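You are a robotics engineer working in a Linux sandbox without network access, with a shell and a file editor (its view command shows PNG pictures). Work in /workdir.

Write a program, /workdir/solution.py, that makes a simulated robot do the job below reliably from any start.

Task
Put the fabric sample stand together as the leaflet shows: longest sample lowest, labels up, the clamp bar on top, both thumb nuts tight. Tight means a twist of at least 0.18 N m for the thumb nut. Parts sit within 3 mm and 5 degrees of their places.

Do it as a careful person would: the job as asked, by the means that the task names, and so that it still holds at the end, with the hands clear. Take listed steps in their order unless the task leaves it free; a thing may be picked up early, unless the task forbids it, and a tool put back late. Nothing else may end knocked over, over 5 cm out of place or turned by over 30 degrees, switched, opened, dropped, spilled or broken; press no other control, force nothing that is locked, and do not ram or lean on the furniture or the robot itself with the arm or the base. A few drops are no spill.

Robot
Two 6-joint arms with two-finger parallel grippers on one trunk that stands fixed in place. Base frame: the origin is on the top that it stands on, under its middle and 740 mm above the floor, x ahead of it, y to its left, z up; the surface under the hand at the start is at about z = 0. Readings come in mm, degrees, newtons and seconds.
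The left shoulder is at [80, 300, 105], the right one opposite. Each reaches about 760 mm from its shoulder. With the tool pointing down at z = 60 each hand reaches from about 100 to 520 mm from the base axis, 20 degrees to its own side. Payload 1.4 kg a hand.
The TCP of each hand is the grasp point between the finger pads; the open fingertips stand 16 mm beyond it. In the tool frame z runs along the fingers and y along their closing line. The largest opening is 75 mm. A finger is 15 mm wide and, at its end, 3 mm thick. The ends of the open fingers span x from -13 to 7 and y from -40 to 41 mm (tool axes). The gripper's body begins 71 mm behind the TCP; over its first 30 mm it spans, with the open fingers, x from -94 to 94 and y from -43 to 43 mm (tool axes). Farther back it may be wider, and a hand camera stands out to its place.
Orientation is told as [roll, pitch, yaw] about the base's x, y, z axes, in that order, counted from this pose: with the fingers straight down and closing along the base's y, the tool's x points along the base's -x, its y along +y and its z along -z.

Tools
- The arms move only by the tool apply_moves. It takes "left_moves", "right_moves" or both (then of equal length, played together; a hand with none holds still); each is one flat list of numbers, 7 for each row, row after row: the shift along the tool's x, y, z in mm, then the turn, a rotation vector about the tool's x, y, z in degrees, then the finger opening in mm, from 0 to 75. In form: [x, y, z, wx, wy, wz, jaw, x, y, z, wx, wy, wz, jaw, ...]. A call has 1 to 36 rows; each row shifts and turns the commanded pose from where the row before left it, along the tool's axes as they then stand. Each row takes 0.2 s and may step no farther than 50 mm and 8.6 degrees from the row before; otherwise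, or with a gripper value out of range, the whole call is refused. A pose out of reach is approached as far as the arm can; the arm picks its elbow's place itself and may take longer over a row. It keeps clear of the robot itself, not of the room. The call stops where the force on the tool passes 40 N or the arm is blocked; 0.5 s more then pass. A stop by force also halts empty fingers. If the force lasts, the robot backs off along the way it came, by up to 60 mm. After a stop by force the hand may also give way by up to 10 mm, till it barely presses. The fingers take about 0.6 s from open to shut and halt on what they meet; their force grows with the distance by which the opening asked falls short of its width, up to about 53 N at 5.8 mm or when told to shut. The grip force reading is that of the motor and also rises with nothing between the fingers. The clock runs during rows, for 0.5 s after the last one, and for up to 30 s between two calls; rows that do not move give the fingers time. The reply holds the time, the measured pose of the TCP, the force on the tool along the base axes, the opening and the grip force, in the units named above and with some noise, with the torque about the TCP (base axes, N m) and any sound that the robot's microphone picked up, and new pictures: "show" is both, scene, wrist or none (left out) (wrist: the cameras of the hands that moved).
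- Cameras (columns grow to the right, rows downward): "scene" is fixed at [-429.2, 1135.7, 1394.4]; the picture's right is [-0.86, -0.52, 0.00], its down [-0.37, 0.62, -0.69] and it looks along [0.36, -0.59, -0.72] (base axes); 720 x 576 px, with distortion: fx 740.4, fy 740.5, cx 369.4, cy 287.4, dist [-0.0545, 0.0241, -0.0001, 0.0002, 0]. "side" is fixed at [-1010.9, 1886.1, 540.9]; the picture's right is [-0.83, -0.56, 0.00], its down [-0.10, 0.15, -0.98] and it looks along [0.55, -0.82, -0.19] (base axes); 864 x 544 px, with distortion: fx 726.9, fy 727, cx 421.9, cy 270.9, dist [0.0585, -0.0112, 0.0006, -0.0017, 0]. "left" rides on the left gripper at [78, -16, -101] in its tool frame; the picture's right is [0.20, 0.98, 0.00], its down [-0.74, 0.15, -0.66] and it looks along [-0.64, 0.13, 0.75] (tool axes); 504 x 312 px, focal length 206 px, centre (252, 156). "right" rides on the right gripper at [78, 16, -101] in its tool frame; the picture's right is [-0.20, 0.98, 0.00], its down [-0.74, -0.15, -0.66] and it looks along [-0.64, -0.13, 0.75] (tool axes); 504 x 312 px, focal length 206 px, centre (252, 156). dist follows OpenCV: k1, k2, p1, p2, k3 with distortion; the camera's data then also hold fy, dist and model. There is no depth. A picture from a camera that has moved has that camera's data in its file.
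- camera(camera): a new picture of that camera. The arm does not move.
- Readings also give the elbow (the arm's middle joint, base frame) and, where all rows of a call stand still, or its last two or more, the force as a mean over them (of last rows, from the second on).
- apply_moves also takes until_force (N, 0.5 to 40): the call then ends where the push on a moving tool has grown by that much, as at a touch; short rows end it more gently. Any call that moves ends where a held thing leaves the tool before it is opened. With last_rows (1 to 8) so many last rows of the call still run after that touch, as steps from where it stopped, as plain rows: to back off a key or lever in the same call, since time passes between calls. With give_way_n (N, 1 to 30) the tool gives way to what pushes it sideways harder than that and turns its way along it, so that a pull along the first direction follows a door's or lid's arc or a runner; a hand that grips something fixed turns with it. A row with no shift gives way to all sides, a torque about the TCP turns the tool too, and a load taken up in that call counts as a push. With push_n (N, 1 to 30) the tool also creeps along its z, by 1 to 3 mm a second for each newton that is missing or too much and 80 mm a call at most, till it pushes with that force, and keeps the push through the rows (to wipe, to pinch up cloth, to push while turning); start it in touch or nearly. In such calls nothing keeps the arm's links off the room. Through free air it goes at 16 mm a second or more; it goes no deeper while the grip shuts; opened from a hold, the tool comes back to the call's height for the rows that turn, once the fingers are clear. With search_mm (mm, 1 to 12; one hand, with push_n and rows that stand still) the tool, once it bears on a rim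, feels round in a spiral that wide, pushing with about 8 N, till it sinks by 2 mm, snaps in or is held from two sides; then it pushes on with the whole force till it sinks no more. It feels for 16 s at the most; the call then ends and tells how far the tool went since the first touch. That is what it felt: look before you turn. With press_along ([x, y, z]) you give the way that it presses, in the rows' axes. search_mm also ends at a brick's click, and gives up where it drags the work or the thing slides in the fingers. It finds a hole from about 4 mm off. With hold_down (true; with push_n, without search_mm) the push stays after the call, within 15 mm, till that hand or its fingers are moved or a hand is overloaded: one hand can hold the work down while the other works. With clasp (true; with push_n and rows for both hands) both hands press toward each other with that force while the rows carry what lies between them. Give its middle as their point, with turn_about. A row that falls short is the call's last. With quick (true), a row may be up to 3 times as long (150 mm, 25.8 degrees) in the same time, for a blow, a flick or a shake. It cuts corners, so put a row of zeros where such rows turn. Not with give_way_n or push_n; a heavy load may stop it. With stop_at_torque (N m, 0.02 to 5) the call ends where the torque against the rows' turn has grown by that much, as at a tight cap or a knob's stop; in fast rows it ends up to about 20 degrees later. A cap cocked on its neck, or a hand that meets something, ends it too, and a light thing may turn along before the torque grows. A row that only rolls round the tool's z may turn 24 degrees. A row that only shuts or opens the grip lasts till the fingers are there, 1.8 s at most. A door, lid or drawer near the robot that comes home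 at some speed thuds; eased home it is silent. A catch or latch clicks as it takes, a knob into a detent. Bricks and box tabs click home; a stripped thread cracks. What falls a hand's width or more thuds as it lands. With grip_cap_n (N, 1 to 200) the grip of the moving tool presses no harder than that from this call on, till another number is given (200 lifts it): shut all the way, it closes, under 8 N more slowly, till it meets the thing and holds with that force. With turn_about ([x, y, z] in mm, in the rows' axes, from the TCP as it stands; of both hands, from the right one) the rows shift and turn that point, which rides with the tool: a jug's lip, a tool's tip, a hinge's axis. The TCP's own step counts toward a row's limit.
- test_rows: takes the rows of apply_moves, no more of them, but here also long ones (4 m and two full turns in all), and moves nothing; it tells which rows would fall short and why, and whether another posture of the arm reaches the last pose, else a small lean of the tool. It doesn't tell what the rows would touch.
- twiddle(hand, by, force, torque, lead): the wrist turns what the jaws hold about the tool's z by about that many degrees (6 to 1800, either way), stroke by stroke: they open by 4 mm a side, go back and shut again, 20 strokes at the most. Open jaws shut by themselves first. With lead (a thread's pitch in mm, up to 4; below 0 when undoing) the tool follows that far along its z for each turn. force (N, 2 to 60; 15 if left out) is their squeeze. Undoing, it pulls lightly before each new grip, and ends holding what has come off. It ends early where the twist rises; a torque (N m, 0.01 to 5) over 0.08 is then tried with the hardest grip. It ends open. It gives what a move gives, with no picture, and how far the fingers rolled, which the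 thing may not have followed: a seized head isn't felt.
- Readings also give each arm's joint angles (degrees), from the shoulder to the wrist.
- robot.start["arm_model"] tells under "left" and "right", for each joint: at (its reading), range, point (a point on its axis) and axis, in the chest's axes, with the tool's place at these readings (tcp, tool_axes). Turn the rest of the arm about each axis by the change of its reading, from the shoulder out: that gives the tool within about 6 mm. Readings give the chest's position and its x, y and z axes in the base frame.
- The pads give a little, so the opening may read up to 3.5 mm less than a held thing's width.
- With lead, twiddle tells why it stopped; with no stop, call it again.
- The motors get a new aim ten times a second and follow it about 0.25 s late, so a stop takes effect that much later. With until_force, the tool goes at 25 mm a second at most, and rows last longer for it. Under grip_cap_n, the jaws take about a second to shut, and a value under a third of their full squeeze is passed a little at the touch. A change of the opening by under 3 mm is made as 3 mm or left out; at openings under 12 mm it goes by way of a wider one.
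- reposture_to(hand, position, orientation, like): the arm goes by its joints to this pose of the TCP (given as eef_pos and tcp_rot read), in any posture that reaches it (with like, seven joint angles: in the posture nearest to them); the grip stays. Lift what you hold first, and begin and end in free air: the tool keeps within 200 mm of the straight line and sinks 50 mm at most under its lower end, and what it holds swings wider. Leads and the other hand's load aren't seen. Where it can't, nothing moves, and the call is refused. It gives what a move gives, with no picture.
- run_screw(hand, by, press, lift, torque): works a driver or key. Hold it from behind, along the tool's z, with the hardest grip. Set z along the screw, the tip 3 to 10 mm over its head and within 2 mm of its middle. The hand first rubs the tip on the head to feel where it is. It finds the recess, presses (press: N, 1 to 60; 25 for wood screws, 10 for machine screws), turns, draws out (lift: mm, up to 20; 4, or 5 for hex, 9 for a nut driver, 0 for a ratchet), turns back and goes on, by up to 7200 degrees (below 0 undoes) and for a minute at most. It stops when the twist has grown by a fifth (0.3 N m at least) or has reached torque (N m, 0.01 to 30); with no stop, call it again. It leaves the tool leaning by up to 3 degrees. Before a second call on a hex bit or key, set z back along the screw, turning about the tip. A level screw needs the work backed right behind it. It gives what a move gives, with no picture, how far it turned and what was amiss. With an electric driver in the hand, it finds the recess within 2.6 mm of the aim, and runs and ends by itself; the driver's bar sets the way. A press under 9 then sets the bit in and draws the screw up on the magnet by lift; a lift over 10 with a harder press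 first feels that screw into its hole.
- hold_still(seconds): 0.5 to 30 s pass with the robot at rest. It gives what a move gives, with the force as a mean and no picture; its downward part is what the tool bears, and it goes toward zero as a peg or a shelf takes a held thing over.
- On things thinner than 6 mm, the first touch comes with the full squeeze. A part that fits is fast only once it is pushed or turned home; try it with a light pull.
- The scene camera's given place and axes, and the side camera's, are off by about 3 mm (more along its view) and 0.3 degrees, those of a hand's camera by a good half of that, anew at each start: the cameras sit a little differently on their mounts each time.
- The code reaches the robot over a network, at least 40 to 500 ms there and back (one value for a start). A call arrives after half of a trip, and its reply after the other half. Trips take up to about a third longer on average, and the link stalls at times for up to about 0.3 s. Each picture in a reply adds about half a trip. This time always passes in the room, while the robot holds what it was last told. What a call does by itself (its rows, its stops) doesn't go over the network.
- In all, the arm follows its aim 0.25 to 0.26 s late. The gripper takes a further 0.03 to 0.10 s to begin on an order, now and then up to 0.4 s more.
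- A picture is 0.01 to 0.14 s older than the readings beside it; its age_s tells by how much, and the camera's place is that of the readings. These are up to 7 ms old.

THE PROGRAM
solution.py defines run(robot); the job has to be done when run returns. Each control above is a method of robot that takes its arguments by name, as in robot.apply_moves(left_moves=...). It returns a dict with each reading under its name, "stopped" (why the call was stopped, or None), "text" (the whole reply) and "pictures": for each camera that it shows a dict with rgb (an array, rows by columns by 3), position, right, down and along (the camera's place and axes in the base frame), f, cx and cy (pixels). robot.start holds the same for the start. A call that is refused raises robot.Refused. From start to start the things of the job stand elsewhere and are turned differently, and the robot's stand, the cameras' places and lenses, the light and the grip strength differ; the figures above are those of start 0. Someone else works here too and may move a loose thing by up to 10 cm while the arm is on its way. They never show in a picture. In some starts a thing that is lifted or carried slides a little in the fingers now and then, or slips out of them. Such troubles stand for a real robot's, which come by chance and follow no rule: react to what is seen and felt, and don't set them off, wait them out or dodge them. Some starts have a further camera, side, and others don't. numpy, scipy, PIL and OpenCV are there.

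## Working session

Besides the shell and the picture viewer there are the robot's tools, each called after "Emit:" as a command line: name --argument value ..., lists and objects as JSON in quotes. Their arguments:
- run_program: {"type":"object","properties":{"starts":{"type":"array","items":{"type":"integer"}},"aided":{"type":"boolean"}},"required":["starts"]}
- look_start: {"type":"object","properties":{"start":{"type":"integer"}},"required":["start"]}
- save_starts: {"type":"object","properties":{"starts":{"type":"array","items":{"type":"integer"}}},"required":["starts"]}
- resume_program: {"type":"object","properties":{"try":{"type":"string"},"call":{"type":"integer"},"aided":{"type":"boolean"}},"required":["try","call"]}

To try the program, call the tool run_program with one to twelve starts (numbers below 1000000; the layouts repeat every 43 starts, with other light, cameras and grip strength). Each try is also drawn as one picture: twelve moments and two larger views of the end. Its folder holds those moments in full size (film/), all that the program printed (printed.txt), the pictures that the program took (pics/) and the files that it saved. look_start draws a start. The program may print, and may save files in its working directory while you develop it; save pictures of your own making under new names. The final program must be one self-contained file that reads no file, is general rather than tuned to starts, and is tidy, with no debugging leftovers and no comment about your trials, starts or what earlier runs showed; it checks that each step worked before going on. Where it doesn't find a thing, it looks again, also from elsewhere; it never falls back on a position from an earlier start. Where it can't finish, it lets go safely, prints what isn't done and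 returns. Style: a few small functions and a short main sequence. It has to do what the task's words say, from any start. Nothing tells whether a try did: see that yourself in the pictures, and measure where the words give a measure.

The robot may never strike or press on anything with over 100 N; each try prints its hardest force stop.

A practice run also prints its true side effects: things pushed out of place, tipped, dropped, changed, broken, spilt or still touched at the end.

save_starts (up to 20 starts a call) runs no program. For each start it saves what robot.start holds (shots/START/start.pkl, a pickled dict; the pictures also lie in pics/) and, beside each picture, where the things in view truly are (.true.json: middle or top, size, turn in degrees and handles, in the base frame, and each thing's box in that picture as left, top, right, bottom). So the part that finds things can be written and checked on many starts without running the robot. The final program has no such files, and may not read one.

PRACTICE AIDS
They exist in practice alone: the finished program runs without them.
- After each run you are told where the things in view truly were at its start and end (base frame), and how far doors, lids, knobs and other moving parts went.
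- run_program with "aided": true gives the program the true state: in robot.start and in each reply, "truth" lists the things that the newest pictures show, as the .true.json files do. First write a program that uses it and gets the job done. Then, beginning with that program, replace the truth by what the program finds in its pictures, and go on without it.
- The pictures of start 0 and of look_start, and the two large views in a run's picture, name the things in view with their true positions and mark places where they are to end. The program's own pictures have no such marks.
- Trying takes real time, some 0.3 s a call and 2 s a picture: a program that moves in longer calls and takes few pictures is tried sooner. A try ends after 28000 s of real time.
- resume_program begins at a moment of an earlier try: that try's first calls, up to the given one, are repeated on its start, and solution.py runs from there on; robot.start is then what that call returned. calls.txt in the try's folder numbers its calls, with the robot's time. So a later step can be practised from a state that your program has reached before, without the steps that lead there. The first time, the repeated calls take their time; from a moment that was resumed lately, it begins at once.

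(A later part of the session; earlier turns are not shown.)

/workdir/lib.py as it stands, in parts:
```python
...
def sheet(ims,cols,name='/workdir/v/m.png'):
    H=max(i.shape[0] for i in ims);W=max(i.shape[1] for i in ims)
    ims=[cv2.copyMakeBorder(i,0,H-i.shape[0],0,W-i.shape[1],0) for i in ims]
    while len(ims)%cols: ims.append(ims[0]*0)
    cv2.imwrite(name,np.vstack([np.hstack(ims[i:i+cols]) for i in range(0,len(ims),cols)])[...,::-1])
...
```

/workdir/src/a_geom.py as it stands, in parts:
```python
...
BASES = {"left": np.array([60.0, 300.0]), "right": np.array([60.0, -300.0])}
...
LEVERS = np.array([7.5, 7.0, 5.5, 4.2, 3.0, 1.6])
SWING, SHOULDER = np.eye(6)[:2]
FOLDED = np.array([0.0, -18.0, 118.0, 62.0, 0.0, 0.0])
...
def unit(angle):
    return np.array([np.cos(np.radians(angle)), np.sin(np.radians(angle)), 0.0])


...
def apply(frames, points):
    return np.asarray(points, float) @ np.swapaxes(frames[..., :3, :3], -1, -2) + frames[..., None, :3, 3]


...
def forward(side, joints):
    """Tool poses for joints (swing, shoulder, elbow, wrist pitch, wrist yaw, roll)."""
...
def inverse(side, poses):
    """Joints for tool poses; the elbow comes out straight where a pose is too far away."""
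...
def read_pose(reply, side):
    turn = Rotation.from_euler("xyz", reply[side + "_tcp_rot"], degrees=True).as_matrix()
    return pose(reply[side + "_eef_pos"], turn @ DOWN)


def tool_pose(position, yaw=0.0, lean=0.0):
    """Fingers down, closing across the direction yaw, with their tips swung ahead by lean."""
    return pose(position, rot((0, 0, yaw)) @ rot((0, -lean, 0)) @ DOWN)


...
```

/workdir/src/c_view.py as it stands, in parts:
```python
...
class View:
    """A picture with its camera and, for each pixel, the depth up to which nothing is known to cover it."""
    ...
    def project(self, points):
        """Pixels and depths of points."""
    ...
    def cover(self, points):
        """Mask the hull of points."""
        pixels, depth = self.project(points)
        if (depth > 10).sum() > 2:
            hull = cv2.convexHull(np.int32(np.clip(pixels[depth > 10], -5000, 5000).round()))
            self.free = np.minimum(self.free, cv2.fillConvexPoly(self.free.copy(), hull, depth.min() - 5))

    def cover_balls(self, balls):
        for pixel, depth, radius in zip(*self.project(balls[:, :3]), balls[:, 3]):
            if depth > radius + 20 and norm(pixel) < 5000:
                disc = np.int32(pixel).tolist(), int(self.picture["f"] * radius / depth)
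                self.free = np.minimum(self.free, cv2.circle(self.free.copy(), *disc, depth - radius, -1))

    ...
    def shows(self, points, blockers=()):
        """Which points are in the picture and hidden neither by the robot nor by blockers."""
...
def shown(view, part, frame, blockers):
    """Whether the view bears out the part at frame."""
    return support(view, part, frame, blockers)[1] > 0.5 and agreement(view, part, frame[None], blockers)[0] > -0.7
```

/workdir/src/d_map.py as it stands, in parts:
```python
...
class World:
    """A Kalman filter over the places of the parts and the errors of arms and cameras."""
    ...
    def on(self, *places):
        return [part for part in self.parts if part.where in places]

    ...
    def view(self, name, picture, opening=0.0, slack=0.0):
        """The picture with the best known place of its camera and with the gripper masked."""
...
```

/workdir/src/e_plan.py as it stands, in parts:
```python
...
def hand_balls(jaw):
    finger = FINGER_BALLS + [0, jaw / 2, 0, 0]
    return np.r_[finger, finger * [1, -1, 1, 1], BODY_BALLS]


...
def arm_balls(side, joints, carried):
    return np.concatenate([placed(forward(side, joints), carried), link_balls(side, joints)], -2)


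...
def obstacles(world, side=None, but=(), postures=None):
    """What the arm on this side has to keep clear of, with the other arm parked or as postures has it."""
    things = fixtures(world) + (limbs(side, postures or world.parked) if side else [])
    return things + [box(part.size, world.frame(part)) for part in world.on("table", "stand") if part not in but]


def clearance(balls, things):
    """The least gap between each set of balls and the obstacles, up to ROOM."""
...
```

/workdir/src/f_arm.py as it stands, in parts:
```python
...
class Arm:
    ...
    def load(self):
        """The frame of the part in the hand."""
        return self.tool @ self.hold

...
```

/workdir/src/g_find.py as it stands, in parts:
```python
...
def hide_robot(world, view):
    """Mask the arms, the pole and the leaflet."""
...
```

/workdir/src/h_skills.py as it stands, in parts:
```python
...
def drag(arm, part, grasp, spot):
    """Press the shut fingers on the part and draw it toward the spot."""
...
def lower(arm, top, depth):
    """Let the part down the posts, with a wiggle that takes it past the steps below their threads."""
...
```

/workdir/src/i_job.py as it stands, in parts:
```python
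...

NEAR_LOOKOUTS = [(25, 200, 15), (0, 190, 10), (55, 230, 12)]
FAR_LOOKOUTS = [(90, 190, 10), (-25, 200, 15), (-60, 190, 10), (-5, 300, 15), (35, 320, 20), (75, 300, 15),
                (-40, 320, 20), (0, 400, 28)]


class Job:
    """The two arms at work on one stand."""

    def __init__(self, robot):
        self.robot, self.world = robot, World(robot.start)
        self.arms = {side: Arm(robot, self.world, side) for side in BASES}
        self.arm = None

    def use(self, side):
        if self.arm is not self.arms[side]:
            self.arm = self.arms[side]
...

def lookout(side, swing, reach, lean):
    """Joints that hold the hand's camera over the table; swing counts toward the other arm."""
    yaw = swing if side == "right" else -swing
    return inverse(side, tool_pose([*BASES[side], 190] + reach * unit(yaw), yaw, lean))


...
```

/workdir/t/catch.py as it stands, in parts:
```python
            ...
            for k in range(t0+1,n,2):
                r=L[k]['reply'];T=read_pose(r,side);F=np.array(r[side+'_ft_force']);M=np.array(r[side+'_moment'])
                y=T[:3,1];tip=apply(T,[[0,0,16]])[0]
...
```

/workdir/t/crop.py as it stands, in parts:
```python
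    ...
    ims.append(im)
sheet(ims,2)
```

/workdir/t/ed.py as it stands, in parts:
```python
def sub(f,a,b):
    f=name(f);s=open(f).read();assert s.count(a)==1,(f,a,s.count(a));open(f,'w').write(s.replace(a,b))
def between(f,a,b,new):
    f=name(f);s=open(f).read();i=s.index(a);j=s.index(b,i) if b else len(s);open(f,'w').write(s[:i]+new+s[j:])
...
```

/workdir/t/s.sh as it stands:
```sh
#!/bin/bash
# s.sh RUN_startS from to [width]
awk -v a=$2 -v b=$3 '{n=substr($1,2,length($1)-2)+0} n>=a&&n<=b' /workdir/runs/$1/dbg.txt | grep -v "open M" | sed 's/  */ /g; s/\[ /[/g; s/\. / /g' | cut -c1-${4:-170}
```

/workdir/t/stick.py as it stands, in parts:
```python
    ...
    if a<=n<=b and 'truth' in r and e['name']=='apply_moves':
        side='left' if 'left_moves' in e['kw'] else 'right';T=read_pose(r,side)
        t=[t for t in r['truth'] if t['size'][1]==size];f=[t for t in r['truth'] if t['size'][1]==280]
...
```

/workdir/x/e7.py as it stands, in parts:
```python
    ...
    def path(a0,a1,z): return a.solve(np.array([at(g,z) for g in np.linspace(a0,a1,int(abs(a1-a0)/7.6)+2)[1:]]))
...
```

```bash
cd /workdir && for s in 335 341; do n=$(grep "PLAN.*beige" runs/033_start$s/dbg.txt | head -1 | sed 's/\].*//; s/\[//'); m=$(grep "PLAN.*beige" runs/033_start$s/dbg.txt | tail -1 | sed 's/\].*//; s/\[//'); bash t/s.sh 033_start$s $n $m 175 | grep -v "obs scene" | sed 's/array//g'; echo; done
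```

```text
[170] PLAN t=498 beige sample [805 -217.8 -0 -90.2] ('drag', 'right', 13.9, ([55.3, -11 , 8 , -177.7]), 54, ([499.2, -342 , -0 , -90.2]))
[172] obs right dcam 2.7 0.3 beig | lost 
[174] obs right dcam 2.3 0.3 beig | lost 
[175] over [-1.1 -1.3 10.4 -0.1 0.6 -0.1] [805.5 -217.8 -0 -89.6] [([805.0, -216.0, 4.0], 179.0, 0)]
[179] PLAN t=525 beige sample [498.1 -340.9 0 -89.5] ('mount', 'right', 0.4, ([0., 0., 0., 180.]), 15, ([49.5, 0 , 59.8, 0 ]))
[181] obs right dcam 1.6 0.4 beig? grey clam | lost 
[183] obs right dcam 1.1 0.1 beig? grey clam | lost 
[183] TROUBLE the beige sample isn't where it was
[187] obs right dcam 0.4 0.1 beig clam | lost 
[188] PLAN t=573 beige sample [746.8 -251.1 -0 -107.1] ('drag', 'right', 11.4, ([54.3, -7.8, 11.7, -73 ]), 48, ([493 , -343.1, -0 , -107.1]))
[190] obs right dcam 1.1 0.2 beig | lost 
[192] obs right dcam 1.0 0.2 beig clam | lost 
[193] over [-1.2 0.8 9.3 0.1 0.8 -0 ] [746.6 -250.5 -0 -107.3] [([747.0, -250.0, 4.0], 162.0, 0)]
[196] PLAN t=599 beige sample [491.4 -339.9 0 -107 ] ('mount', 'right', 1.7, ([24.2, 0 , 0 , 180 ]), 15, ([49.5, 0 , 59.8, 0 ]))
[198] obs right dcam 1.4 0.4 beig? grey clam | lost 
[200] obs right dcam 0.5 0.1 beig? grey clam | lost 
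[200] TROUBLE the beige sample isn't where it was
[204] obs right dcam 0.2 0.1 beig clam | lost 
[205] PLAN t=641 beige sample [747.4 -250.7 -0 -107.5] ('drag', 'right', 11.7, ([55.3, -11 , 8 , -162.5]), 42, ([477.4, -250.7, -0 , -107.5]))
[207] obs right dcam 1.2 0.1 beig clam | lost 
[209] obs right dcam 0.5 0.1 beig | lost 
[210] over [1 -1.8 18.2 0 -0 -0.2] [746.1 -251 0 -107.6] [([747.0, -250.0, 4.0], 162.0, 0)]
[213] PLAN t=664 beige sample [478.9 -248.6 0 -107.4] ('mount', 'right', 3.5, ([36.3, 0 , 0 , 180 ]), 15, ([49.5, 0 , 59.8, 0 ]))

[147] PLAN t=454 beige sample [778.7 -270.7 -0 126.3] ('drag', 'right', 11.9, ([58.5, 9.2, 8 , -30.3]), 48, ([509.1, -402.2, -0 , 126.3]))
[149] obs right dcam 2.5 0.3 beig | lost 
[151] obs right dcam 0.8 0.1 beig | lost 
[152] over [1.1 -1.6 21.2 -0.1 -0.6 -0.1] [779.3 -270.4 -0 126.4] [([781.0, -271.0, 4.0], 36.0, 0)]
[155] PLAN t=482 beige sample [507.5 -401.1 0 126.2] ('lay', 'right', 3.4, ([0., 0., 0., -0.]), 8, ([340., -325., 0., 80.]))
[157] obs right dcam 0.7 0.0 beig? grey | lost 
[159] obs right dcam 0.6 0.1 beig? grey | lost 
[159] TROUBLE the beige sample isn't where it was
[163] obs right dcam 0.4 0.2 beig grey | lost 
[164] PLAN t=523 beige sample [775 -271.1 0 129 ] ('drag', 'right', 12.0, ([56.7, 6.4, 11.7, 56.8]), 48, ([506.4, -298.5, 0 , 129 ]))
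[166] obs right dcam 1.0 0.2 beig | lost 
[168] obs right dcam 0.6 0.1 beig | lost 
[169] over [-1.2 -0.2 17.3 -0.1 -0 0.1] [776.5 -269.9 -0 127.2] [([780.0, -271.0, 4.0], 37.0, 0)]
[172] PLAN t=556 beige sample [506.2 -299.2 0 127 ] ('lay', 'right', 3.4, ([0., 0., 0., -0.]), 8, ([340., -325., 0., 80.]))
[174] REPLACE beige sample [263.7 26.9 2.4 4.7 -3.9 1.5]
[174] obs right dcam 0.5 0.1 beig grey | lost 
[174] TROUBLE the beige sample has been moved
[176] PLAN t=589 beige sample [776.9 -271.4 -0 127.1] ('drag', 'right', 12.2, ([33.2, 11 , 8 , 146.9]), 48, ([477.7, -292.4, -0 , 127.1]))
[178] obs right dcam 0.7 0.1 beig | lost 
[180] obs right dcam 0.4 0.1 beig | lost 
[181] over [0.7 -0.7 21.7 0.2 -0.6 0 ] [778.7 -270.8 -0 127.2] [([780.0, -271.0, 4.0], 37.0, 0)]
[184] PLAN t=619 beige sample [474.2 -292.2 0 127.1] ('lay', 'right', 3.5, ([12.1, 0 , 0 , -0 ]), 0, ([315., -400., 0., 60.]))
[186] REPLACE beige sample [294.4 20.4 2.9 4.8 -3.8 1.5]
[186] obs right dcam 0.3 0.1 beig grey | lost 
[186] TROUBLE the beige sample has been moved
[188] PLAN t=645 beige sample [776.6 -271.6 -0 127 ] ('drag', 'right', 12.5, ([-11.1, 11 , 8 , -35.9]), 54, ([468.6, -390.1, -0 , 127 ]))
[190] obs right dcam 0.3 0.1 beig | lost 
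[192] obs right dcam 1.1 0.1 beig | lost 
[193] over [0.8 -0.8 24 0.1 -0.7 0 ] [778.3 -270.9 -0 126.8] [([779.0, -271.0, 4.0], 37.0, 0)]
[197] PLAN t=672 beige sample [466.6 -388.5 0 126.8] ('lay', 'right', 3.4, ([12.1, 0 , 0 , -0 ]), 0, ([315., -400., 0., 60.]))
[199] obs right dcam 0.1 0.0 beig? grey | lost 
[201] obs right dcam 0.3 0.1 beig? grey | lost 
[201] TROUBLE the beige sample isn't where it was
[205] obs right dcam 0.2 0.1 beig grey | lost 
[206] PLAN t=708 beige sample [768.7 -272.1 0 126 ] ('drag', 'right', 12.5, ([58.5, 9.2, 8 , 149.9]), 42, ([500.1, -300.2, 0 , 126 ]))
[208] obs right dcam 0.2 0.0 beig | lost 
[210] obs right dcam 0.6 0.1 beig | lost 
[211] over [-0.1 -0.3 15.3 -0 -0 0.2] [769.4 -272.4 0 126.8] [([771.0, -273.0, 4.0], 37.0, 0)]
[214] PLAN t=734 beige sample [501.6 -300.5 0 126.6] ('lay', 'right', 3.9, ([-36.3, 0 , 0 , -0 ]), 8, ([315., -375., 0., -100.]))
[216] obs right dcam 0.3 0.1 beig grey | lost 
[218] obs right dcam 0.5 0.0 beig grey | lost 
[219] over [1 0.5 17.1 -0 -0.5 0.1] [508.1 -299.9 -0 126.6] [([508.0, -300.0, 4.0], 37.0, 0)]
[221] grip 49.0 49.9 tip [527.7 -328.4 -1.6] F [-1.6, -0.4, 2.7] M [-0.04, 0.04, -0.03]
[222] held d [-0.5 0.8 -0.7 -0.1 -0.2 -0.6] [29 0.9] holes 1 tip [-35.3 0.5 -1.1] load [507.1 -299.9 -0.7 126 ] [([507.0, -301.0, 4.0], 36.0, 0)]
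[225] obs right dcam 0.6 0.1 foot grey clam firs | lost 
[227] let go [314.7 -375.7 0.4 -99.4] [314.7 -375.7 0.4 -99.4] [([315.0, -375.0, 4.0], 170.0, 0)]
[229] PLAN t=760 beige sample [314.7 -375.7 0 -99.4] ('mount', 'right', 0.5, ([-12.1, 0 , 0 , 180 ]), 15, ([49.5, 0 , 59.8, 0 ]))
```

```bash
cd /workdir && cat > t/drag.py <<'E'
import sys;sys.path.insert(0,'/workdir')
from lib import *
import re
np.set_printoptions(precision=1,suppress=True,linewidth=200)
for d in sys.argv[1:]:
    L=pickle.load(open(f'runs/{d}/log.pkl','rb'));lines=open(f'runs/{d}/dbg.txt').read().split('\n');on=None
    for l in lines:
        if 'PLAN' in l: on=re.sub(r'\s+',' ',l) if 'drag' in l else None
        if on and ' over ' in l:
            n=int(l[1:l.index(']')]);print(d,on[on.index('('):].replace('array','')[:100])
            size=145 if 'beige' in on else 102 if 'clamp' in on else 0
            for e in L[n:n+4]:
                r=e['reply'];side='left' if 'left_moves' in e['kw'] else 'right';T=read_pose(r,side)
                t=[t for t in r.get('truth',[]) if t['size'][1]==size or not size and 'nut' in t['name']]
                print('  ',e['n'],len(e['kw'].get(side+'_moves',[]))//7,apply(T,[[0,0,16]])[0],inverse(side,T),r[side+'_ft_force'],r[side+'_moment'],[(x['centre'],x['yaw'],x['tilt']) for x in t])
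E
python3 t/drag.py 033_start335 033_start341 033_start319 033_start323 033_start338 | sed 's/  */ /g; s/\.0//g'
```

```text
033_start335 ('drag', 'right', 13.9, ([ 55.3, -11. , 8. , -177.7]), 54, ([ 499.2, -342. , -0. , -90.2]))
 175 6 [ 788.8 -275. 35.9] [ -2.7 68.2 42.4 11.7 4.7 -86. ] [2.2, -0.6, 0.6] [01, 04, -05] [([805, -216, 4], 179, 0)]
 176 16 [ 791.7 -275.2 24.5] [ -2.6 69. 44.5 7.4 4.5 -85.7] [-1.8, 0.3, 4.1] [03, -01, 0] [([806, -216, 4], 179, 0)]
 177 22 [ 636.8 -331.5 18.1] [-11.2 36.8 107.6 -22.4 12.4 -80.5] [3.9, 1, 1.8] [03, -0.13, -02] [([747, -250, 4], 162, 0)]
 178 21 [ 479. -401. 16.4] [-29.1 15.6 139.7 -28.6 25.4 -68.7] [2.4, -0.4, 1.7] [01, 01, -01] [([747, -250, 4], 162, 0)]
033_start335 ('drag', 'right', 11.4, ([ 54.3, -7.8, 11.7, -73. ]), 48, ([ 493. , -343.1, -0. , -107.1]))
 193 6 [ 722.1 -299.1 38.3] [ 0. 55.3 53.9 19.1 0.4 1. ] [1, -0.5, 0.2] [0, 03, -01] [([747, -250, 4], 162, 0)]
 194 14 [ 728.4 -302.9 27.1] [-0.3 55.8 57. 13.4 0.5 1.5] [1, 0.9, 4.9] [01, 02, -05] [([747, -250, 4], 162, 0)]
 195 34 [ 465.9 -394.3 20.6] [-17.5 5.7 135.4 -11.6 13.2 13.3] [2.4, 0.6, 0.3] [-02, 0.1, -03] [([747, -250, 4], 162, 0)]
 196 7 [ 463.7 -393.6 58. ] [-17.6 0.3 130.9 -1.5 13.5 13.8] [0.4, 0.8, -1.2] [01, -05, -01] [([747, -250, 4], 162, 0)]
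033_start335 ('drag', 'right', 11.7, ([ 55.3, -11. , 8. , -162.5]), 42, ([ 477.4, -250.7, -0. , -107.5]))
 210 6 [ 717.2 -303.2 42. ] [ -5.1 51.7 63.3 18.8 3.7 -85.5] [0.6, 0.5, 1] [02, 04, -01] [([747, -250, 4], 162, 0)]
 211 15 [ 718.6 -302.7 21.8] [ -5. 52.7 67. 12.9 3.6 -85. ] [-1.4, 0.2, 6.6] [-01, -01, -02] [([754, -250, 4], 163, 0)]
 212 34 [ 446.5 -299.4 23.9] [ -9.7 -0.7 146.9 -13.1 7.1 -81.9] [2.5, -0.6, 3.3] [04, 0, -02] [([484, -245, 4], 161, 0)]
 213 7 [ 442.2 -297.9 58.3] [ -9.6 -7.6 142.9 -1.7 7.2 -81.8] [0.6, -0.4, -1.1] [03, -04, -06] [([483, -245, 4], 160, 0)]
033_start335 ('drag', 'right', 9.8, ([ 37. , -13. , 13.3, 89.3]), 42, ([ 424.2, -394.3, -0. , 81.8]))
 276 6 [ 679.5 -397.5 44.9] [-9. 49.7 59.1 25.1 0.5 1.4] [1, -0.7, -0.5] [02, 04, -06] [([661, -429, 5], 172, 0)]
 277 13 [ 680.8 -400.6 26.7] [-9.4 50.7 61.4 21.6 1.1 1.9] [-1.5, 0, 8.9] [01, 03, 0] [([662, -429, 5], 172, 0)]
 278 34 [ 448.5 -361.9 28.3] [ -9.1 0.4 135.7 -3.4 0.5 1.5] [2.9, -0.4, 3.3] [0, -04, 03] [([468, -391, 5], -136, 0)]
 279 7 [ 447.2 -361.1 63.6] [ -9.1 -3.8 130.3 6.7 0.6 1.5] [-0.1, 0.5, -1.1] [-02, 0, 05] [([467, -390, 5], -135, 0)]
033_start341 ('drag', 'right', 11.9, ([ 58.5, 9.2, 8. , -30.3]), 48, ([ 509.1, -402.2, -0. , 126.3]))
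 152 6 [ 738.6 -227.4 32.8] [ 1.6 57.4 57.1 16.3 3. -85.8] [0, -0.2, -0.1] [01, 04, 0] [([781, -271, 4], 36, 0)]
 153 15 [ 737.2 -227.1 8.3] [ 1.7 58.9 59.5 12.8 2.7 -85.5] [-1.3, -0.8, 5.6] [01, 0, 02] [([781, -271, 4], 36, 0)]
 154 35 [ 466.2 -360.3 0.6] [-22.6 12.5 138.5 -15.2 19.9 -68.4] [2, -0.6, 0.9] [03, 05, -01] [([780, -271, 4], 37, 0)]
 155 7 [ 462.5 -358.6 35.5] [-22.7 5.8 135.5 -4.8 20.2 -68.1] [-0.4, 0.1, -1.8] [-03, -04, -05] [([780, -271, 4], 37, 0)]
033_start341 ('drag', 'right', 12, ([56.7, 6.4, 11.7, 56.8]), 48, ([ 506.4, -298.5, 0. , 129. ]))
 169 6 [ 736.2 -226.5 34.1] [ 6.7 69.8 24.8 36.7 -2.1 -0.8] [-1.7, 0.6, 0.2] [02, -02, -07] [([780, -271, 4], 37, 0)]
 170 13 [ 752. -223.6 14.2] [ 6.7 70.7 29.9 27.3 -1.5 -0.5] [1.1, -0.7, 4.3] [01, -08, -03] [([780, -271, 4], 37, 0)]
 171 35 [ 468.6 -256.6 5.7] [ 7.1 7.3 134.6 -9.3 -2.6 -1.6] [2.9, 0, 0.3] [04, 02, 03] [([780, -271, 4], 37, 0)]
 172 7 [ 468.4 -257.2 43.2] [ 7.1 2.3 129.6 1.1 -3. -2. ] [-0.5, -0.3, -1.3] [0, -03, 01] [([780, -271, 4], 37, 0)]
033_start341 ('drag', 'right', 12.2, ([ 33.2, 11. , 8. , 146.9]), 48, ([ 477.7, -292.4, -0. , 127.1]))
 181 6 [ 750.9 -248.4 34.9] [ 8.8 60.6 50.6 19.6 -3.5 87.5] [1.3, 0.1, 0.5] [01, 05, -02] [([780, -271, 4], 37, 0)]
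 182 16 [ 751.5 -246. 10.3] [ 9. 62.3 53. 15.5 -3.3 87.3] [-0.3, 0.2, 5.4] [-02, -04, 0] [([780, -271, 4], 37, 0)]
 183 36 [ 446.6 -270.2 3. ] [ 14.5 4.3 149.1 -20.5 -7.7 83. ] [3, 0.5, 0] [-01, -02, 0] [([779, -271, 4], 37, 0)]
 184 7 [ 443.8 -271.4 39. ] [ 14.4 -3.8 145.3 -8. -7.8 83. ] [-0.2, 0.8, -0.6] [01, -04, 02] [([779, -271, 4], 37, 0)]
033_start341 ('drag', 'right', 12.5, ([-11.1, 11. , 8. , -35.9]), 54, ([ 468.6, -390.1, -0. , 127. ]))
 193 6 [ 776.9 -283.9 36.6] [ -3. 64.4 47.6 12.6 2.9 -86.8] [0.3, 0.5, 0.9] [01, 06, -07] [([779, -271, 4], 37, 0)]
 194 16 [ 776.3 -283.4 8.7] [ -2.9 66.4 49.6 9.1 2.7 -86.3] [-1.6, -0.8, 5.8] [01, 0, 0] [([779, -271, 4], 37, 0)]
 195 22 [ 623.5 -340.2 1.6] [-11.8 36.2 109. -19.4 10.5 -80.9] [4.7, -0.1, 2] [02, -06, 0] [([771, -273, 4], 37, 0)]
 196 21 [ 464.7 -405.7 0.9] [-29.8 15.3 141.2 -26.1 23.3 -68.9] [2.5, -0.4, 0] [01, -05, -01] [([771, -273, 4], 37, 0)]
033_start341 ('drag', 'right', 12.5, ([ 58.5, 9.2, 8. , 149.9]), 42, ([ 500.1, -300.2, 0. , 126. ]))
 211 6 [ 727.4 -229. 28.1] [10.5 59.4 49.6 28.4 -2.6 88. ] [-0.3, 0.5, 0.6] [-02, 05, -03] [([771, -273, 4], 37, 0)]
 212 14 [ 727.3 -227.1 9.9] [10.6 60. 52.7 24.4 -2.3 87.4] [-2.1, -0.2, 5.1] [-02, 02, 05] [([776, -273, 4], 36, 0)]
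 213 35 [ 460.8 -257.3 10.2] [ 15. 5.5 140.4 -8.3 -5.9 84.2] [3, 1.4, 1.7] [01, 01, 02] [([509, -300, 4], 36, 0)]
 214 7 [ 458.3 -258.3 46.6] [ 15. -0.6 136.1 2.7 -6. 84. ] [-0.6, -1, -1.4] [01, -03, 01] [([508, -300, 4], 37, 0)]
033_start319 ('drag', 'right', 11.1, ([ 55.5, -7.9, 11.7, -24.3]), 48, ([ 521.7, -355.7, 0. , -153.1]))
 177 6 [ 717.5 -263. 30.5] [ 4.1 56.9 51. 22.7 -3.4 -1. ] [1.2, 0.7, 0] [03, 01, -03] [([771, -252, 4], 117, 0)]
 178 14 [ 723.8 -264.3 18.8] [ 4.2 57.2 54.7 16.6 -4.3 -0.9] [0.1, -0.1, 4.7] [03, -03, 01] [([771, -252, 4], 117, 0)]
 179 35 [ 465.5 -370.7 8.6] [-12.7 6.9 135. -10. 8.9 10.6] [2.2, 0.9, 0.4] [02, 01, -03] [([771, -252, 4], 117, 0)]
 180 7 [ 462.2 -369.5 44.4] [-12.6 1.4 130.9 0. 8.9 10.8] [-1, 1.6, -2.2] [02, -03, -02] [([771, -252, 4], 117, 0)]
033_start319 ('drag', 'right', 11.5, ([ 58.5, -9.2, 8. , -114. ]), 42, ([ 499.5, -265. , -0. , -153.5]))
 189 6 [ 715.6 -264.5 35.1] [ -0.8 52.5 61.7 21.4 0.1 -87.1] [0.2, -0.2, 0.6] [01, 03, -02] [([771, -252, 4], 117, 0)]
 190 15 [ 713.2 -264. 11.8] [ -0.7 53.8 64.2 18.4 -0.1 -86.8] [-2.2, -1, 5.2] [0, 0, -02] [([776, -252, 4], 117, 0)]
 191 34 [ 445. -281.1 11.5] [ -5.2 0.9 145.7 -10.6 3.1 -83.9] [2.5, -0.3, 1.8] [0, -04, 01] [([508, -261, 4], 117, 0)]
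 192 7 [ 442.1 -280.2 46.9] [ -5.1 -5.7 141.4 0.8 3.2 -83.8] [-0.1, -1, -1.2] [-02, -03, -04] [([507, -261, 4], 116, 0)]
033_start323 ('drag', 'right', 9.9, ([ 58.1, 13.8, 10.1, -84.7]), 25, ([ 399.9, -478.7, -0. , -131.9]))
 182 6 [ 490.1 -623.5 34.3] [-36.5 45. 61.1 46.4 -0.8 2.6] [-0.2, 0.6, 1.2] [-01, 03, -03] [([521, -565, 4], 138, 0)]
 183 11 [ 486.4 -620.3 15.8] [-36.5 45.4 64.2 44. -0.7 2.7] [0.3, -0.3, 10.3] [03, 07, 0] [([522, -565, 4], 138, 0)]
 184 19 [ 374.8 -536.5 17.3] [-36.5 12.3 114.9 23.8 -0.5 2. ] [1.7, -2.8, 2.9] [0, 02, 0] [([425, -499, 4], 118, 0)]
 185 7 [ 373.6 -533.8 51.9] [-36.4 9.7 109.4 32.4 -0.4 1.6] [0.3, -0.8, -1.5] [-05, -03, 0] [([425, -499, 4], 118, 0)]
033_start338 ('drag', 'right', 10.6, ([ 0. , -0. , 16.6, -156.3]), 35, ([159.8, 95.9, 0. , -0.7]))
 247 6 [118.8 245. 53.8] [ 72.3 42.3 70.7 36.4 25.5 -51.9] [0.5, -0.5, 0.2] [-02, -01, -02] [([544, 92, 9], -90, 0), ([127, 241, 9], -11, 0)]
 248 13 [115.7 247. 32.4] [ 72.4 43.9 73.3 32. 26.7 -51.3] [1.4, -1.5, 9.1] [-04, -05, 0] [([544, 92, 9], -90, 0), ([127, 241, 9], -11, 0)]
 249 19 [157.2 100. 13.2] [ 60. 21.8 111.5 22.7 30.1 -39.3] [0.8, 2.4, -0.3] [-02, 0, -02] [([544, 92, 9], -90, 0), ([148, 185, 14], 22, 90)]
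 250 6 [156.2 97.2 48.9] [ 60. 18.4 107.1 31.3 30.2 -39. ] [0.1, 0.8, -1.8] [01, 01, -03] [([544, 92, 9], -90, 0), ([148, 185, 14], 22, 90)]
```

```bash
cd /workdir
ls runs/033_start338/pics | sed -n '1,3p;100,104p'; cat lib.py | head -70; grep -n "nut" runs/027_start147/dbg.txt | grep "PLAN\|TROUB" | cut -c1-100 | head
```

```text
000_left.json
000_left.png
000_right.json
1059_scene.png
1063_left.json
1063_left.png
1064_scene.json
1064_scene.png
import glob,pickle,json,os,time
for _f in sorted(glob.glob('/workdir/src/[a-y]_*.py')): exec(compile(open(_f).read(),_f,'exec'))
np.set_printoptions(precision=2,suppress=True,linewidth=170)
def truth(s):
    T={}
    for f in sorted(glob.glob(f'/workdir/shots/{s%43}/pics/*.true.json')):
        for th in json.load(open(f))['things']: T[(th['name'],tuple(th['centre']))]=th
    return list(T.values())
def true_frames(world,things):
    out={};nuts=[p for p in world.parts if p.kind=='nut']
    for t in things:
        if t['name']=='thumb nut': p=nuts.pop(0)
        elif t['name'] in('fabric sample','clamp bar','sample stand foot'): p=[p for p in world.parts if p.size[0]==t['size'][1]][0]
        else: continue
        out[p]=planar(*t['centre'][:2],t['yaw']+90)
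    return out
def draw(view,items,k=2,mask=False):
    im=cv2.resize(view.picture['rgb'],None,fx=k,fy=k,interpolation=cv2.INTER_CUBIC)
    if mask:
        cs,_=cv2.findContours(cv2.resize(np.uint8(view.free>9e3),None,fx=k,fy=k),cv2.RETR_LIST,cv2.CHAIN_APPROX_NONE);cv2.drawContours(im,cs,-1,(255,0,255))
    for p,F in items:
        P=p.outline()[0]+[0,0,p.size[2]]
        if p.kind=='foot': P=np.r_[P,POSTS]
        elif p.kind!='nut': P=np.r_[P,p.holes]
        else: P=np.r_[P,p.outline()[0]]
        uv,z=view.project(apply(F,P))
        for u in uv[z>20]:
            if abs(u).max()<3000: cv2.circle(im,tuple(np.int32((u*k+(k-1)/2)*16)),int(14),(0,255,0),-1,cv2.LINE_AA,4)
    return im
def sheet(ims,cols,name='/workdir/v/m.png'):
    H=max(i.shape[0] for i in ims);W=max(i.shape[1] for i in ims)
    ims=[cv2.copyMakeBorder(i,0,H-i.shape[0],0,W-i.shape[1],0) for i in ims]
    while len(ims)%cols: ims.append(ims[0]*0)
    cv2.imwrite(name,np.vstack([np.hstack(ims[i:i+cols]) for i in range(0,len(ims),cols)])[...,::-1])
def true_world(s):
    w=World(pickle.load(open(f'/workdir/shots/{s}/start.pkl','rb')));T=truth(s)
    for p,F in true_frames(w,T).items(): w.place(p,F,spread=1.0)
    l=[t for t in T if 'leaflet' in t['name']]
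    w.leaflet=planar(*l[0]['centre'][:2],l[0]['yaw']+90)@pose((-93,0,0)) if l else planar(664,-192,-3)@pose((-93,0,0))
    w.bench=w.frame(w.foot);w.parked={s:parking(w,s) for s in BASES}
    return w
SURVEYS=sorted(glob.glob('/workdir/runs/024_start*'))
def replay(d,w=None):
    """yields (world, name, picture, opening, slack) for each picture of a logged run, keeping world.postures"""
    L=pickle.load(open(d+'/log.pkl','rb'))
    width={s:75. for s in BASES}
    for e in L:
        r=e['reply']
        for s in BASES:
            if s+'_eef_pos' in r: w.postures[s]=inverse(s,read_pose(r,s));width[s]=r[s+'_width']
        if e['name']=='start': yield 'scene',r['pictures']['scene'],0,0
        if e['name']=='camera':
            n=e['kw']['camera'];yield n,r['pictures'][n],width.get(n,0),e.get('slack',0)
def world_for(d,true=True):
    s=int(d.split('start')[-1]);w=World(pickle.load(open(d+'/log.pkl','rb'))[0]['reply']);tw=true_world(s%43)
    if true:
        for p,q in zip(w.parts,tw.parts): w.place(p,tw.frame(q),spread=1.0)
        w.bench,w.leaflet=tw.bench,tw.leaflet
    return w,tw
def dump_world(w): return dict(world={k:v for k,v in vars(w).items() if k not in('parts','foot')},parts=[dict(vars(p)) for p in w.parts])
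def load_world(d):
    w=World(pickle.load(open('/workdir/shots/0/start.pkl','rb')));vars(w).update(d['world'])
    for p,v in zip(w.parts,d['parts']): vars(p).update({k:x for k,x in v.items() if k not in('size','colour')})
    return w
def dump_view(w,v,f,**extra):
    pic={**v.picture,'rgb':cv2.imencode('.png',v.picture['rgb'])[1]}
    pickle.dump(dict(dump_world(w),view={**{k:x for k,x in vars(v).items() if k not in('image','picture','free')},'picture':pic,'free':cv2.imencode('.png',np.uint16(np.clip(v.free,0,1e4)))[1]},extra=extra),open(f,'wb'))
def load_view(f):
    d=pickle.load(open(f,'rb'));w=load_world(d);x=d['view'];x['picture']['rgb']=cv2.imdecode(x['picture']['rgb'],-1);x['free']=cv2.imdecode(x['free'],-1);x['free']=np.float32(x['free'])*(1e4 if x['free'].dtype==np.uint8 else 1)
    v=View(x['name'],x['picture']);vars(v).update(x);return w,v,d['extra']
46:[104] PLAN t=207 first thumb nut [ 145.  -143.3    0.     0. ] ('mount', 'right', 0.7, array([ -0
63:[133] PLAN t=257 second thumb nut [172.6 -42.6   0.    0.2] ('mount', 'right', 0.0, array([   0.4
83:[148] PLAN t=274 second thumb nut [167.8 -40.9   0.   -0. ] ('mount', 'right', 0.0, array([   0.4
103:[164] PLAN t=294 second thumb nut [252.3  16.1   0.   -0. ] None
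104:[164] TROUBLE neither arm can get at the second thumb nut
107:[171] PLAN t=304 second thumb nut [249.4  12.7   0.    0. ] None
108:[171] TROUBLE neither arm can get at the second thumb nut
111:[176] PLAN t=311 second thumb nut [250.1  13.    0.   -0. ] ('mount', 'right', 3.2, array([  0.3
117:[186] TROUBLE the fingers didn't close on the second thumb nut as they should
119:[189] PLAN t=325 second thumb nut [250.3  12.9   0.   -0. ] ('mount', 'right', 3.2, array([  0.3
```

```bash
cd /workdir && cat > t/nutcrop.py <<'E'
import sys;sys.path.insert(0,'/workdir')
from lib import *
ims=[]
for d,ns in (('033_start338',[242,246,254,260,264,266,277,279,292,303,314,325,327,517,519,529,531]),('027_start147',[135,137,163,170,178,180,182,192,194])):
    L=pickle.load(open(f'runs/{d}/log.pkl','rb'))
    for e in L:
        if e['name']=='camera' and e['kw']['camera']!='scene' and (d[-3:]=='338' and (242<=e['n']<=328 or 515<e['n']<533) or d[-3:]=='147' and 130<e['n']<186):
            side=e['kw']['camera'];pic=dict(e['reply']['pictures'][side]);pic['rgb']=cv2.imread(f"runs/{d}/pics/{e['n']:03d}_{side}.png")[...,::-1].copy()
            v=View(side,pic);T=[t for t in e['reply'].get('truth',[]) if 'nut' in t['name'] and t['centre'][2]<30]
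            for t in T:
                u,z=v.project(np.array(t['centre'],float))
                if 20<z<260 and 0<u[0]<504 and 0<u[1]<312:
                    im=cv2.getRectSubPix(pic['rgb'],(110,110),tuple(map(float,u)));im=cv2.resize(im,None,fx=2,fy=2,interpolation=cv2.INTER_CUBIC)
                    cv2.putText(im,f"{e['n']} t{t['tilt']} z{z:.0f}",(3,14),0,0.5,(255,0,0),1);ims.append(im)
sheet(ims[:28],7)
E
python3 t/nutcrop.py && echo ok
```

```text
[ WARN:0@0.437] global loadsave.cpp:275 findDecoder imread_('runs/033_start338/pics/244_right.png'): can't open/read file: check file path/integrity
Traceback (most recent call last):
  File "/workdir/t/nutcrop.py", line 8, in <module>
    side=e['kw']['camera'];pic=dict(e['reply']['pictures'][side]);pic['rgb']=cv2.imread(f"runs/{d}/pics/{e['n']:03d}_{side}.png")[...,::-1].copy()
                                                                             ~~~~~~~~~~~~~~~~~~~~~~~~~~~~~~~~~~~~~~~~~~~~~~~~~~~~^^^^^^^^^^
TypeError: 'NoneType' object is not subscriptable
```

```bash
cd /workdir && ls runs/033_start338/pics | grep png | sort -n | sed -n '1,400p' | tr '\n' ' ' | cut -c1-600; ls runs/033_start338/pics | wc -l; ls runs/033_start338 | grep "^o0[23]" | tr '\n' ' '; du -sh runs; df -h . | tail -1
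```

```text
000_left.png 000_right.png 000_scene.png 000_side.png 001_scene.png 007_scene.png 011_left.png 012_scene.png 017_right.png 018_scene.png 019_scene.png 025_right.png 028_right.png 033_right.png 036_right.png 056_left.png 059_left.png 064_left.png 068_left.png 084_left.png 086_left.png 091_left.png 095_left.png 104_right.png 107_right.png 111_right.png 115_right.png 132_right.png 135_right.png 139_right.png 142_right.png 160_left.png 162_left.png 166_left.png 169_left.png 187_right.png 189_right.png 193_right.png 196_right.png 205_left.png 208_left.png 212_left.png 215_left.png 233_right.png 235
516
o0206.pkl o0221.pkl o0223.pkl o0230.pkl o0244.pkl o0246.pkl o0252.pkl o0254.pkl o0260.pkl o0261.pkl o0265.pkl o0267.pkl o0273.pkl o0274.pkl o0278.pkl o0280.pkl o0286.pkl o0287.pkl o0291.pkl o0293.pkl o0299.pkl o0300.pkl o0302.pkl o0304.pkl o0308.pkl o0309.pkl o0313.pkl o0315.pkl o0321.pkl o0322.pkl o0326.pkl o0328.pkl o0335.pkl o0368.pkl 6.0G	runs
/dev/vda        252G  7.8G   74G  10% /
```

```bash
cd /workdir && cat > t/nutcrop.py <<'E'
import sys;sys.path.insert(0,'/workdir')
from lib import *
ims=[]
for d,rng in (('033_start338',[(242,328),(515,533)]),('027_start147',[(160,196)])):
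    L=pickle.load(open(f'runs/{d}/log.pkl','rb'))
    for e in L:
        f=f"runs/{d}/o{e.get('n',0):04d}.pkl"
        if e['name']=='camera' and e['kw']['camera']!='scene' and any(a<=e['n']<=b for a,b in rng) and os.path.exists(f):
            x=pickle.load(open(f,'rb'))['view'];pic=x['picture'];pic['rgb']=cv2.imdecode(pic['rgb'],-1)
            v=View(x['name'],pic);v.camera=x['camera'];T=[t for t in e['reply'].get('truth',[]) if 'nut' in t['name'] and t['centre'][2]<30]
            for t in T:
                u,z=v.project(np.array(t['centre'],float))
                if 20<z<300 and 0<u[0]<504 and 0<u[1]<312:
                    im=cv2.getRectSubPix(pic['rgb'],(90,90),tuple(map(float,u)));im=cv2.resize(im,None,fx=2.2,fy=2.2,interpolation=cv2.INTER_CUBIC)
                    cv2.putText(im,f"{e['n']} t{t['tilt']} z{z:.0f}",(3,14),0,0.5,(255,0,0),1);ims.append(im)
print(len(ims));sheet(ims[:32],8)
E
python3 t/nutcrop.py && echo ok
```

```text
28
ok
```

View /workdir/v/m.png

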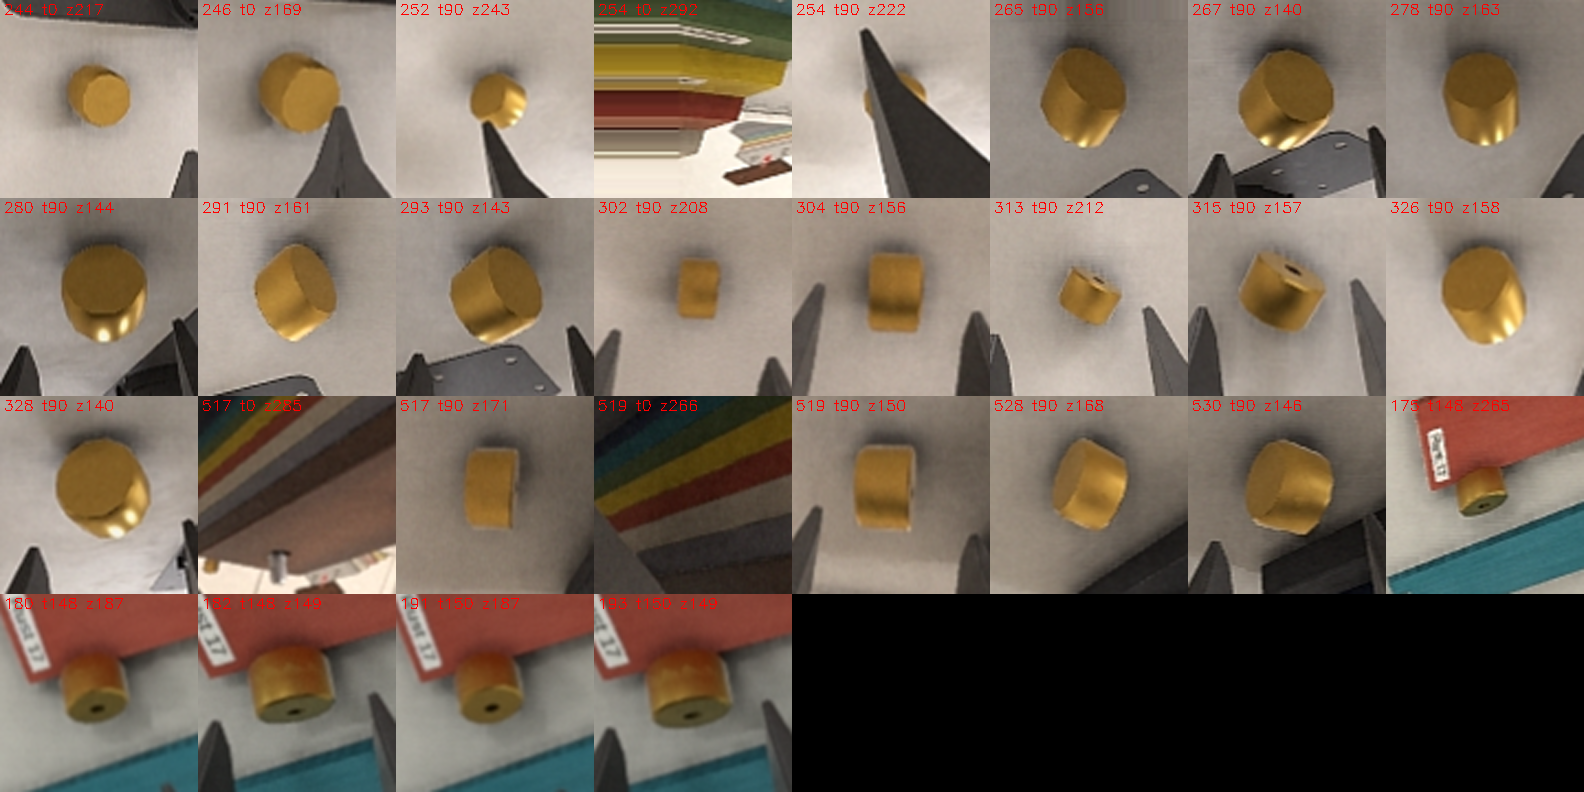

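```bash
cd /workdir && cp -r src src_bak_1445
export OMP_NUM_THREADS=1 OPENBLAS_NUM_THREADS=1; cat > t/cover.py <<'E'
import sys;sys.path.insert(0,'/workdir')
from lib import *
st=pickle.load(open('shots/14/start.pkl','rb'));w=World(st);w.parked={s:FOLDED+np.sign(BASES[s][1])*40*SWING for s in BASES}
G=np.stack(np.meshgrid(np.arange(-40,830,10.),np.arange(700,-701,-10.),[8.],indexing='ij'),-1)[:,:,0]
def look(side,swing,reach,lean,turn=0):
    yaw=swing if side=='right' else -swing;t=turn if side=='right' else -turn
    q=inverse(side,tool_pose([*BASES[side],190]+reach*unit(yaw),yaw+t,lean))
    C=forward(side,q)@w.mounts[side];pic=dict(st['pictures'][side],position=C[:3,3],right=C[:3,0],down=C[:3,1],along=C[:3,2])
    w.postures=dict(w.parked);w.postures[side]=q
    v=w.view(side,pic,75.);hide_robot(w,v);v.cover_balls(np.array([[*BASES[side],40,50],[*BASES[side],100,56]]))
    r=G-C[:3,3];s=v.shows(G)&(norm(r,axis=-1)<480)
    return cv2.erode(np.uint8(s),np.ones((3,3))),q,clearance(arm_balls(side,q,hand_balls(75)),obstacles(w,side))
def show(sets):
    ims=[]
    for L in sets:
        c=sum(look(s,*e)[0] for e in L for s in BASES)
        im=np.array([[200,0,0],[255,160,0],[255,255,0],[0,200,0],[0,120,0]],np.uint8)[np.minimum(c,4)]
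        im=cv2.resize(im[::-1],None,fx=4,fy=4,interpolation=0)
        for b in BASES.values(): cv2.rectangle(im,(int((700-b[1]-100)*.4),int((830-b[0]-36)*.4)),(int((700-b[1]+100)*.4),int((830-b[0]+36)*.4)),(0,0,0),-1)
        ims.append(im)
    sheet(ims,3)
if __name__=='__main__':
    new=[(0,230,0,100),(0,230,0,-100),(60,230,0,100),(-60,230,0,-100),(60,230,0,-100),(-60,230,0,100)]
    for e in new: print(e,[(look(s,*e)[1].round(),look(s,*e)[2].round()) for s in ('right',)])
    show([NEAR_LOOKOUTS,NEAR_LOOKOUTS+FAR_LOOKOUTS,new[:2],new[2:4],new[4:],NEAR_LOOKOUTS+FAR_LOOKOUTS+new])
E
python3 t/cover.py
```

```text
(0, 230, 0, 100) [(array([11., -8., 97., 91., -0., 89.]), np.float64(30.0))]
(0, 230, 0, -100) [(array([-11.,  -8.,  97.,  91.,  -0., -89.]), np.float64(30.0))]
(60, 230, 0, 100) [(array([71., -8., 97., 91., -0., 89.]), np.float64(30.0))]
(-60, 230, 0, -100) [(array([-71.,  -8.,  97.,  91.,  -0., -89.]), np.float64(30.0))]
(60, 230, 0, -100) [(array([ 49.,  -8.,  97.,  91.,  -0., -89.]), np.float64(30.0))]
(-60, 230, 0, 100) [(array([-49.,  -8.,  97.,  91.,  -0.,  89.]), np.float64(30.0))]
```

View /workdir/v/m.png

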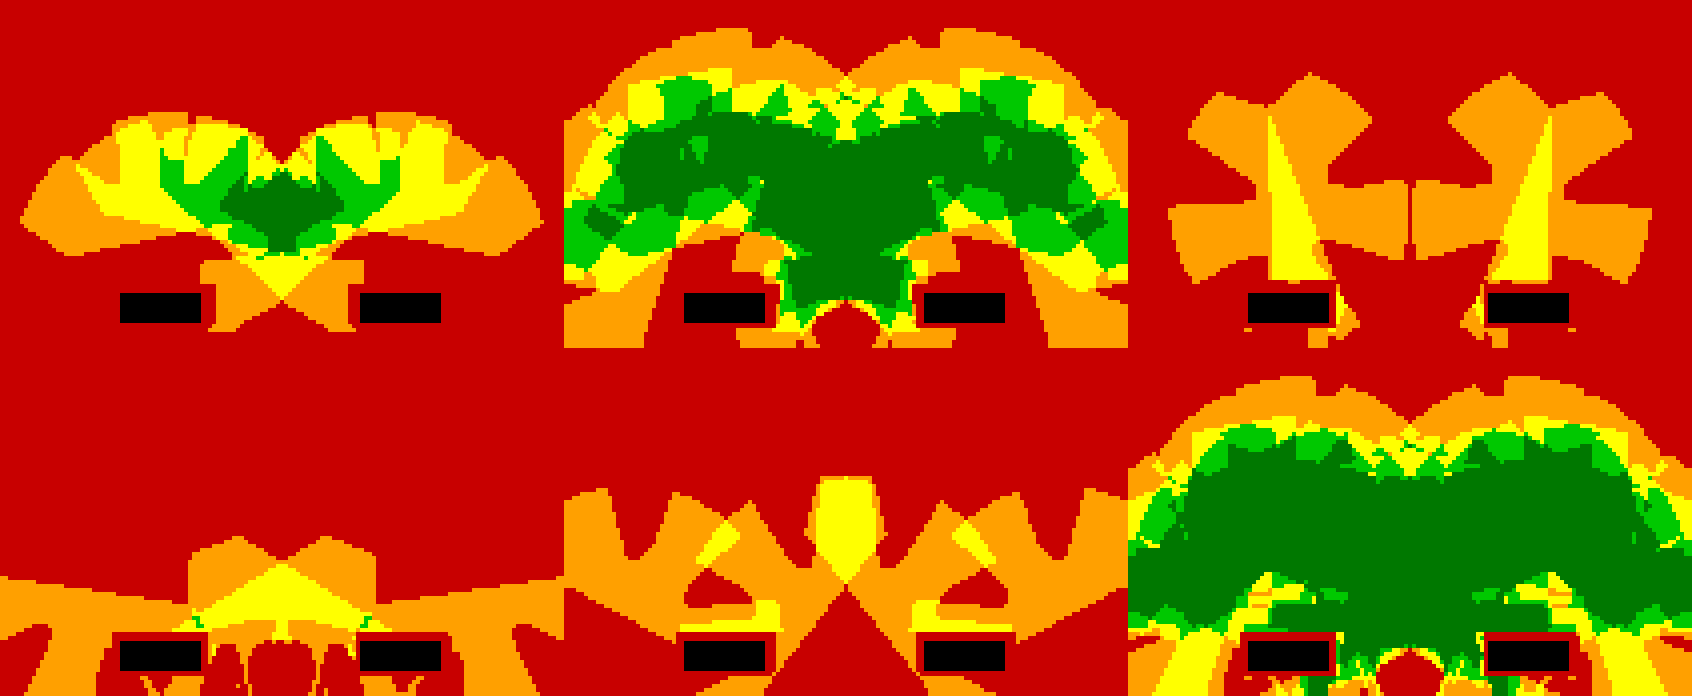

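```bash
cd /workdir && cat t/ed.py && cat > /tmp/e1.py <<'E'
import sys;sys.path.insert(0,'t')
from ed import *
# --- lookouts
between('i','NEAR_LOOKOUTS =','\n\nclass Job','''NEAR_LOOKOUTS = [(25, 200, 15), (0, 190, 10), (55, 230, 12)]
FAR_LOOKOUTS = [(90, 190, 10), (-25, 200, 15), (-60, 190, 10), (-5, 300, 15), (35, 320, 20), (75, 300, 15),
                (-40, 320, 20), (0, 400, 28), (10, 190, 8, -100), (-10, 190, 8, 100), (-30, 190, 8, -100)]
''')
sub('i','''def lookout(side, swing, reach, lean):
    """Joints that hold the hand's camera over the table; swing counts toward the other arm."""
    yaw = swing if side == "right" else -swing
    return inverse(side, tool_pose([*BASES[side], 190] + reach * unit(yaw), yaw, lean))''','''def lookout(side, swing, reach, lean, roll=0):
    """Joints that hold the hand's camera over the table; swing and roll count toward the other arm."""
    yaw, roll = (swing, roll) if side == "right" else (-swing, -roll)
    return inverse(side, tool_pose([*BASES[side], 190] + reach * unit(yaw), yaw, lean)) + roll * ROLL''')
sub('a','SWING, SHOULDER = np.eye(6)[:2]','SWING, SHOULDER, ROLL = np.eye(6)[[0, 1, 5]]')
E
python3 /tmp/e1.py && export OMP_NUM_THREADS=1 OPENBLAS_NUM_THREADS=1 && python3 - <<'E'
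import re
s=open('t/cover.py').read()
s=s.replace("""def look(side,swing,reach,lean,turn=0):
    yaw=swing if side=='right' else -swing;t=turn if side=='right' else -turn
    q=inverse(side,tool_pose([*BASES[side],190]+reach*unit(yaw),yaw+t,lean))""","""def look(side,*e):
    q=lookout(side,*e)""")
s=s[:s.index("if __name__")]+"""if __name__=='__main__':
    new=FAR_LOOKOUTS[8:]
    for e in new: print(e,[(look(s,*e)[1].round(),look(s,*e)[2].round()) for s in ('right',)])
    show([[e] for e in new]+[NEAR_LOOKOUTS+FAR_LOOKOUTS])
"""
s=s.replace("sheet(ims,3)","sheet(ims,2)").replace("fx=4,fy=4","fx=4,fy=4")
open('t/cover.py','w').write(s)
E
python3 t/cover.py
```

```text
def sub(f,a,b):
    f=name(f);s=open(f).read();assert s.count(a)==1,(f,a,s.count(a));open(f,'w').write(s.replace(a,b))
def between(f,a,b,new):
    f=name(f);s=open(f).read();i=s.index(a);j=s.index(b,i) if b else len(s);open(f,'w').write(s[:i]+new+s[j:])
def name(f):
    import glob
    return f if '/' in f else glob.glob(f'/workdir/src/{f}_*.py')[0]
(10, 190, 8, -100) [(array([  10.,  -13.,  101.,   85.,    0., -100.]), np.float64(30.0))]
(-10, 190, 8, 100) [(array([-10., -13., 101.,  85.,  -0., 100.]), np.float64(30.0))]
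(-30, 190, 8, -100) [(array([ -30.,  -13.,  101.,   85.,    0., -100.]), np.float64(30.0))]
```

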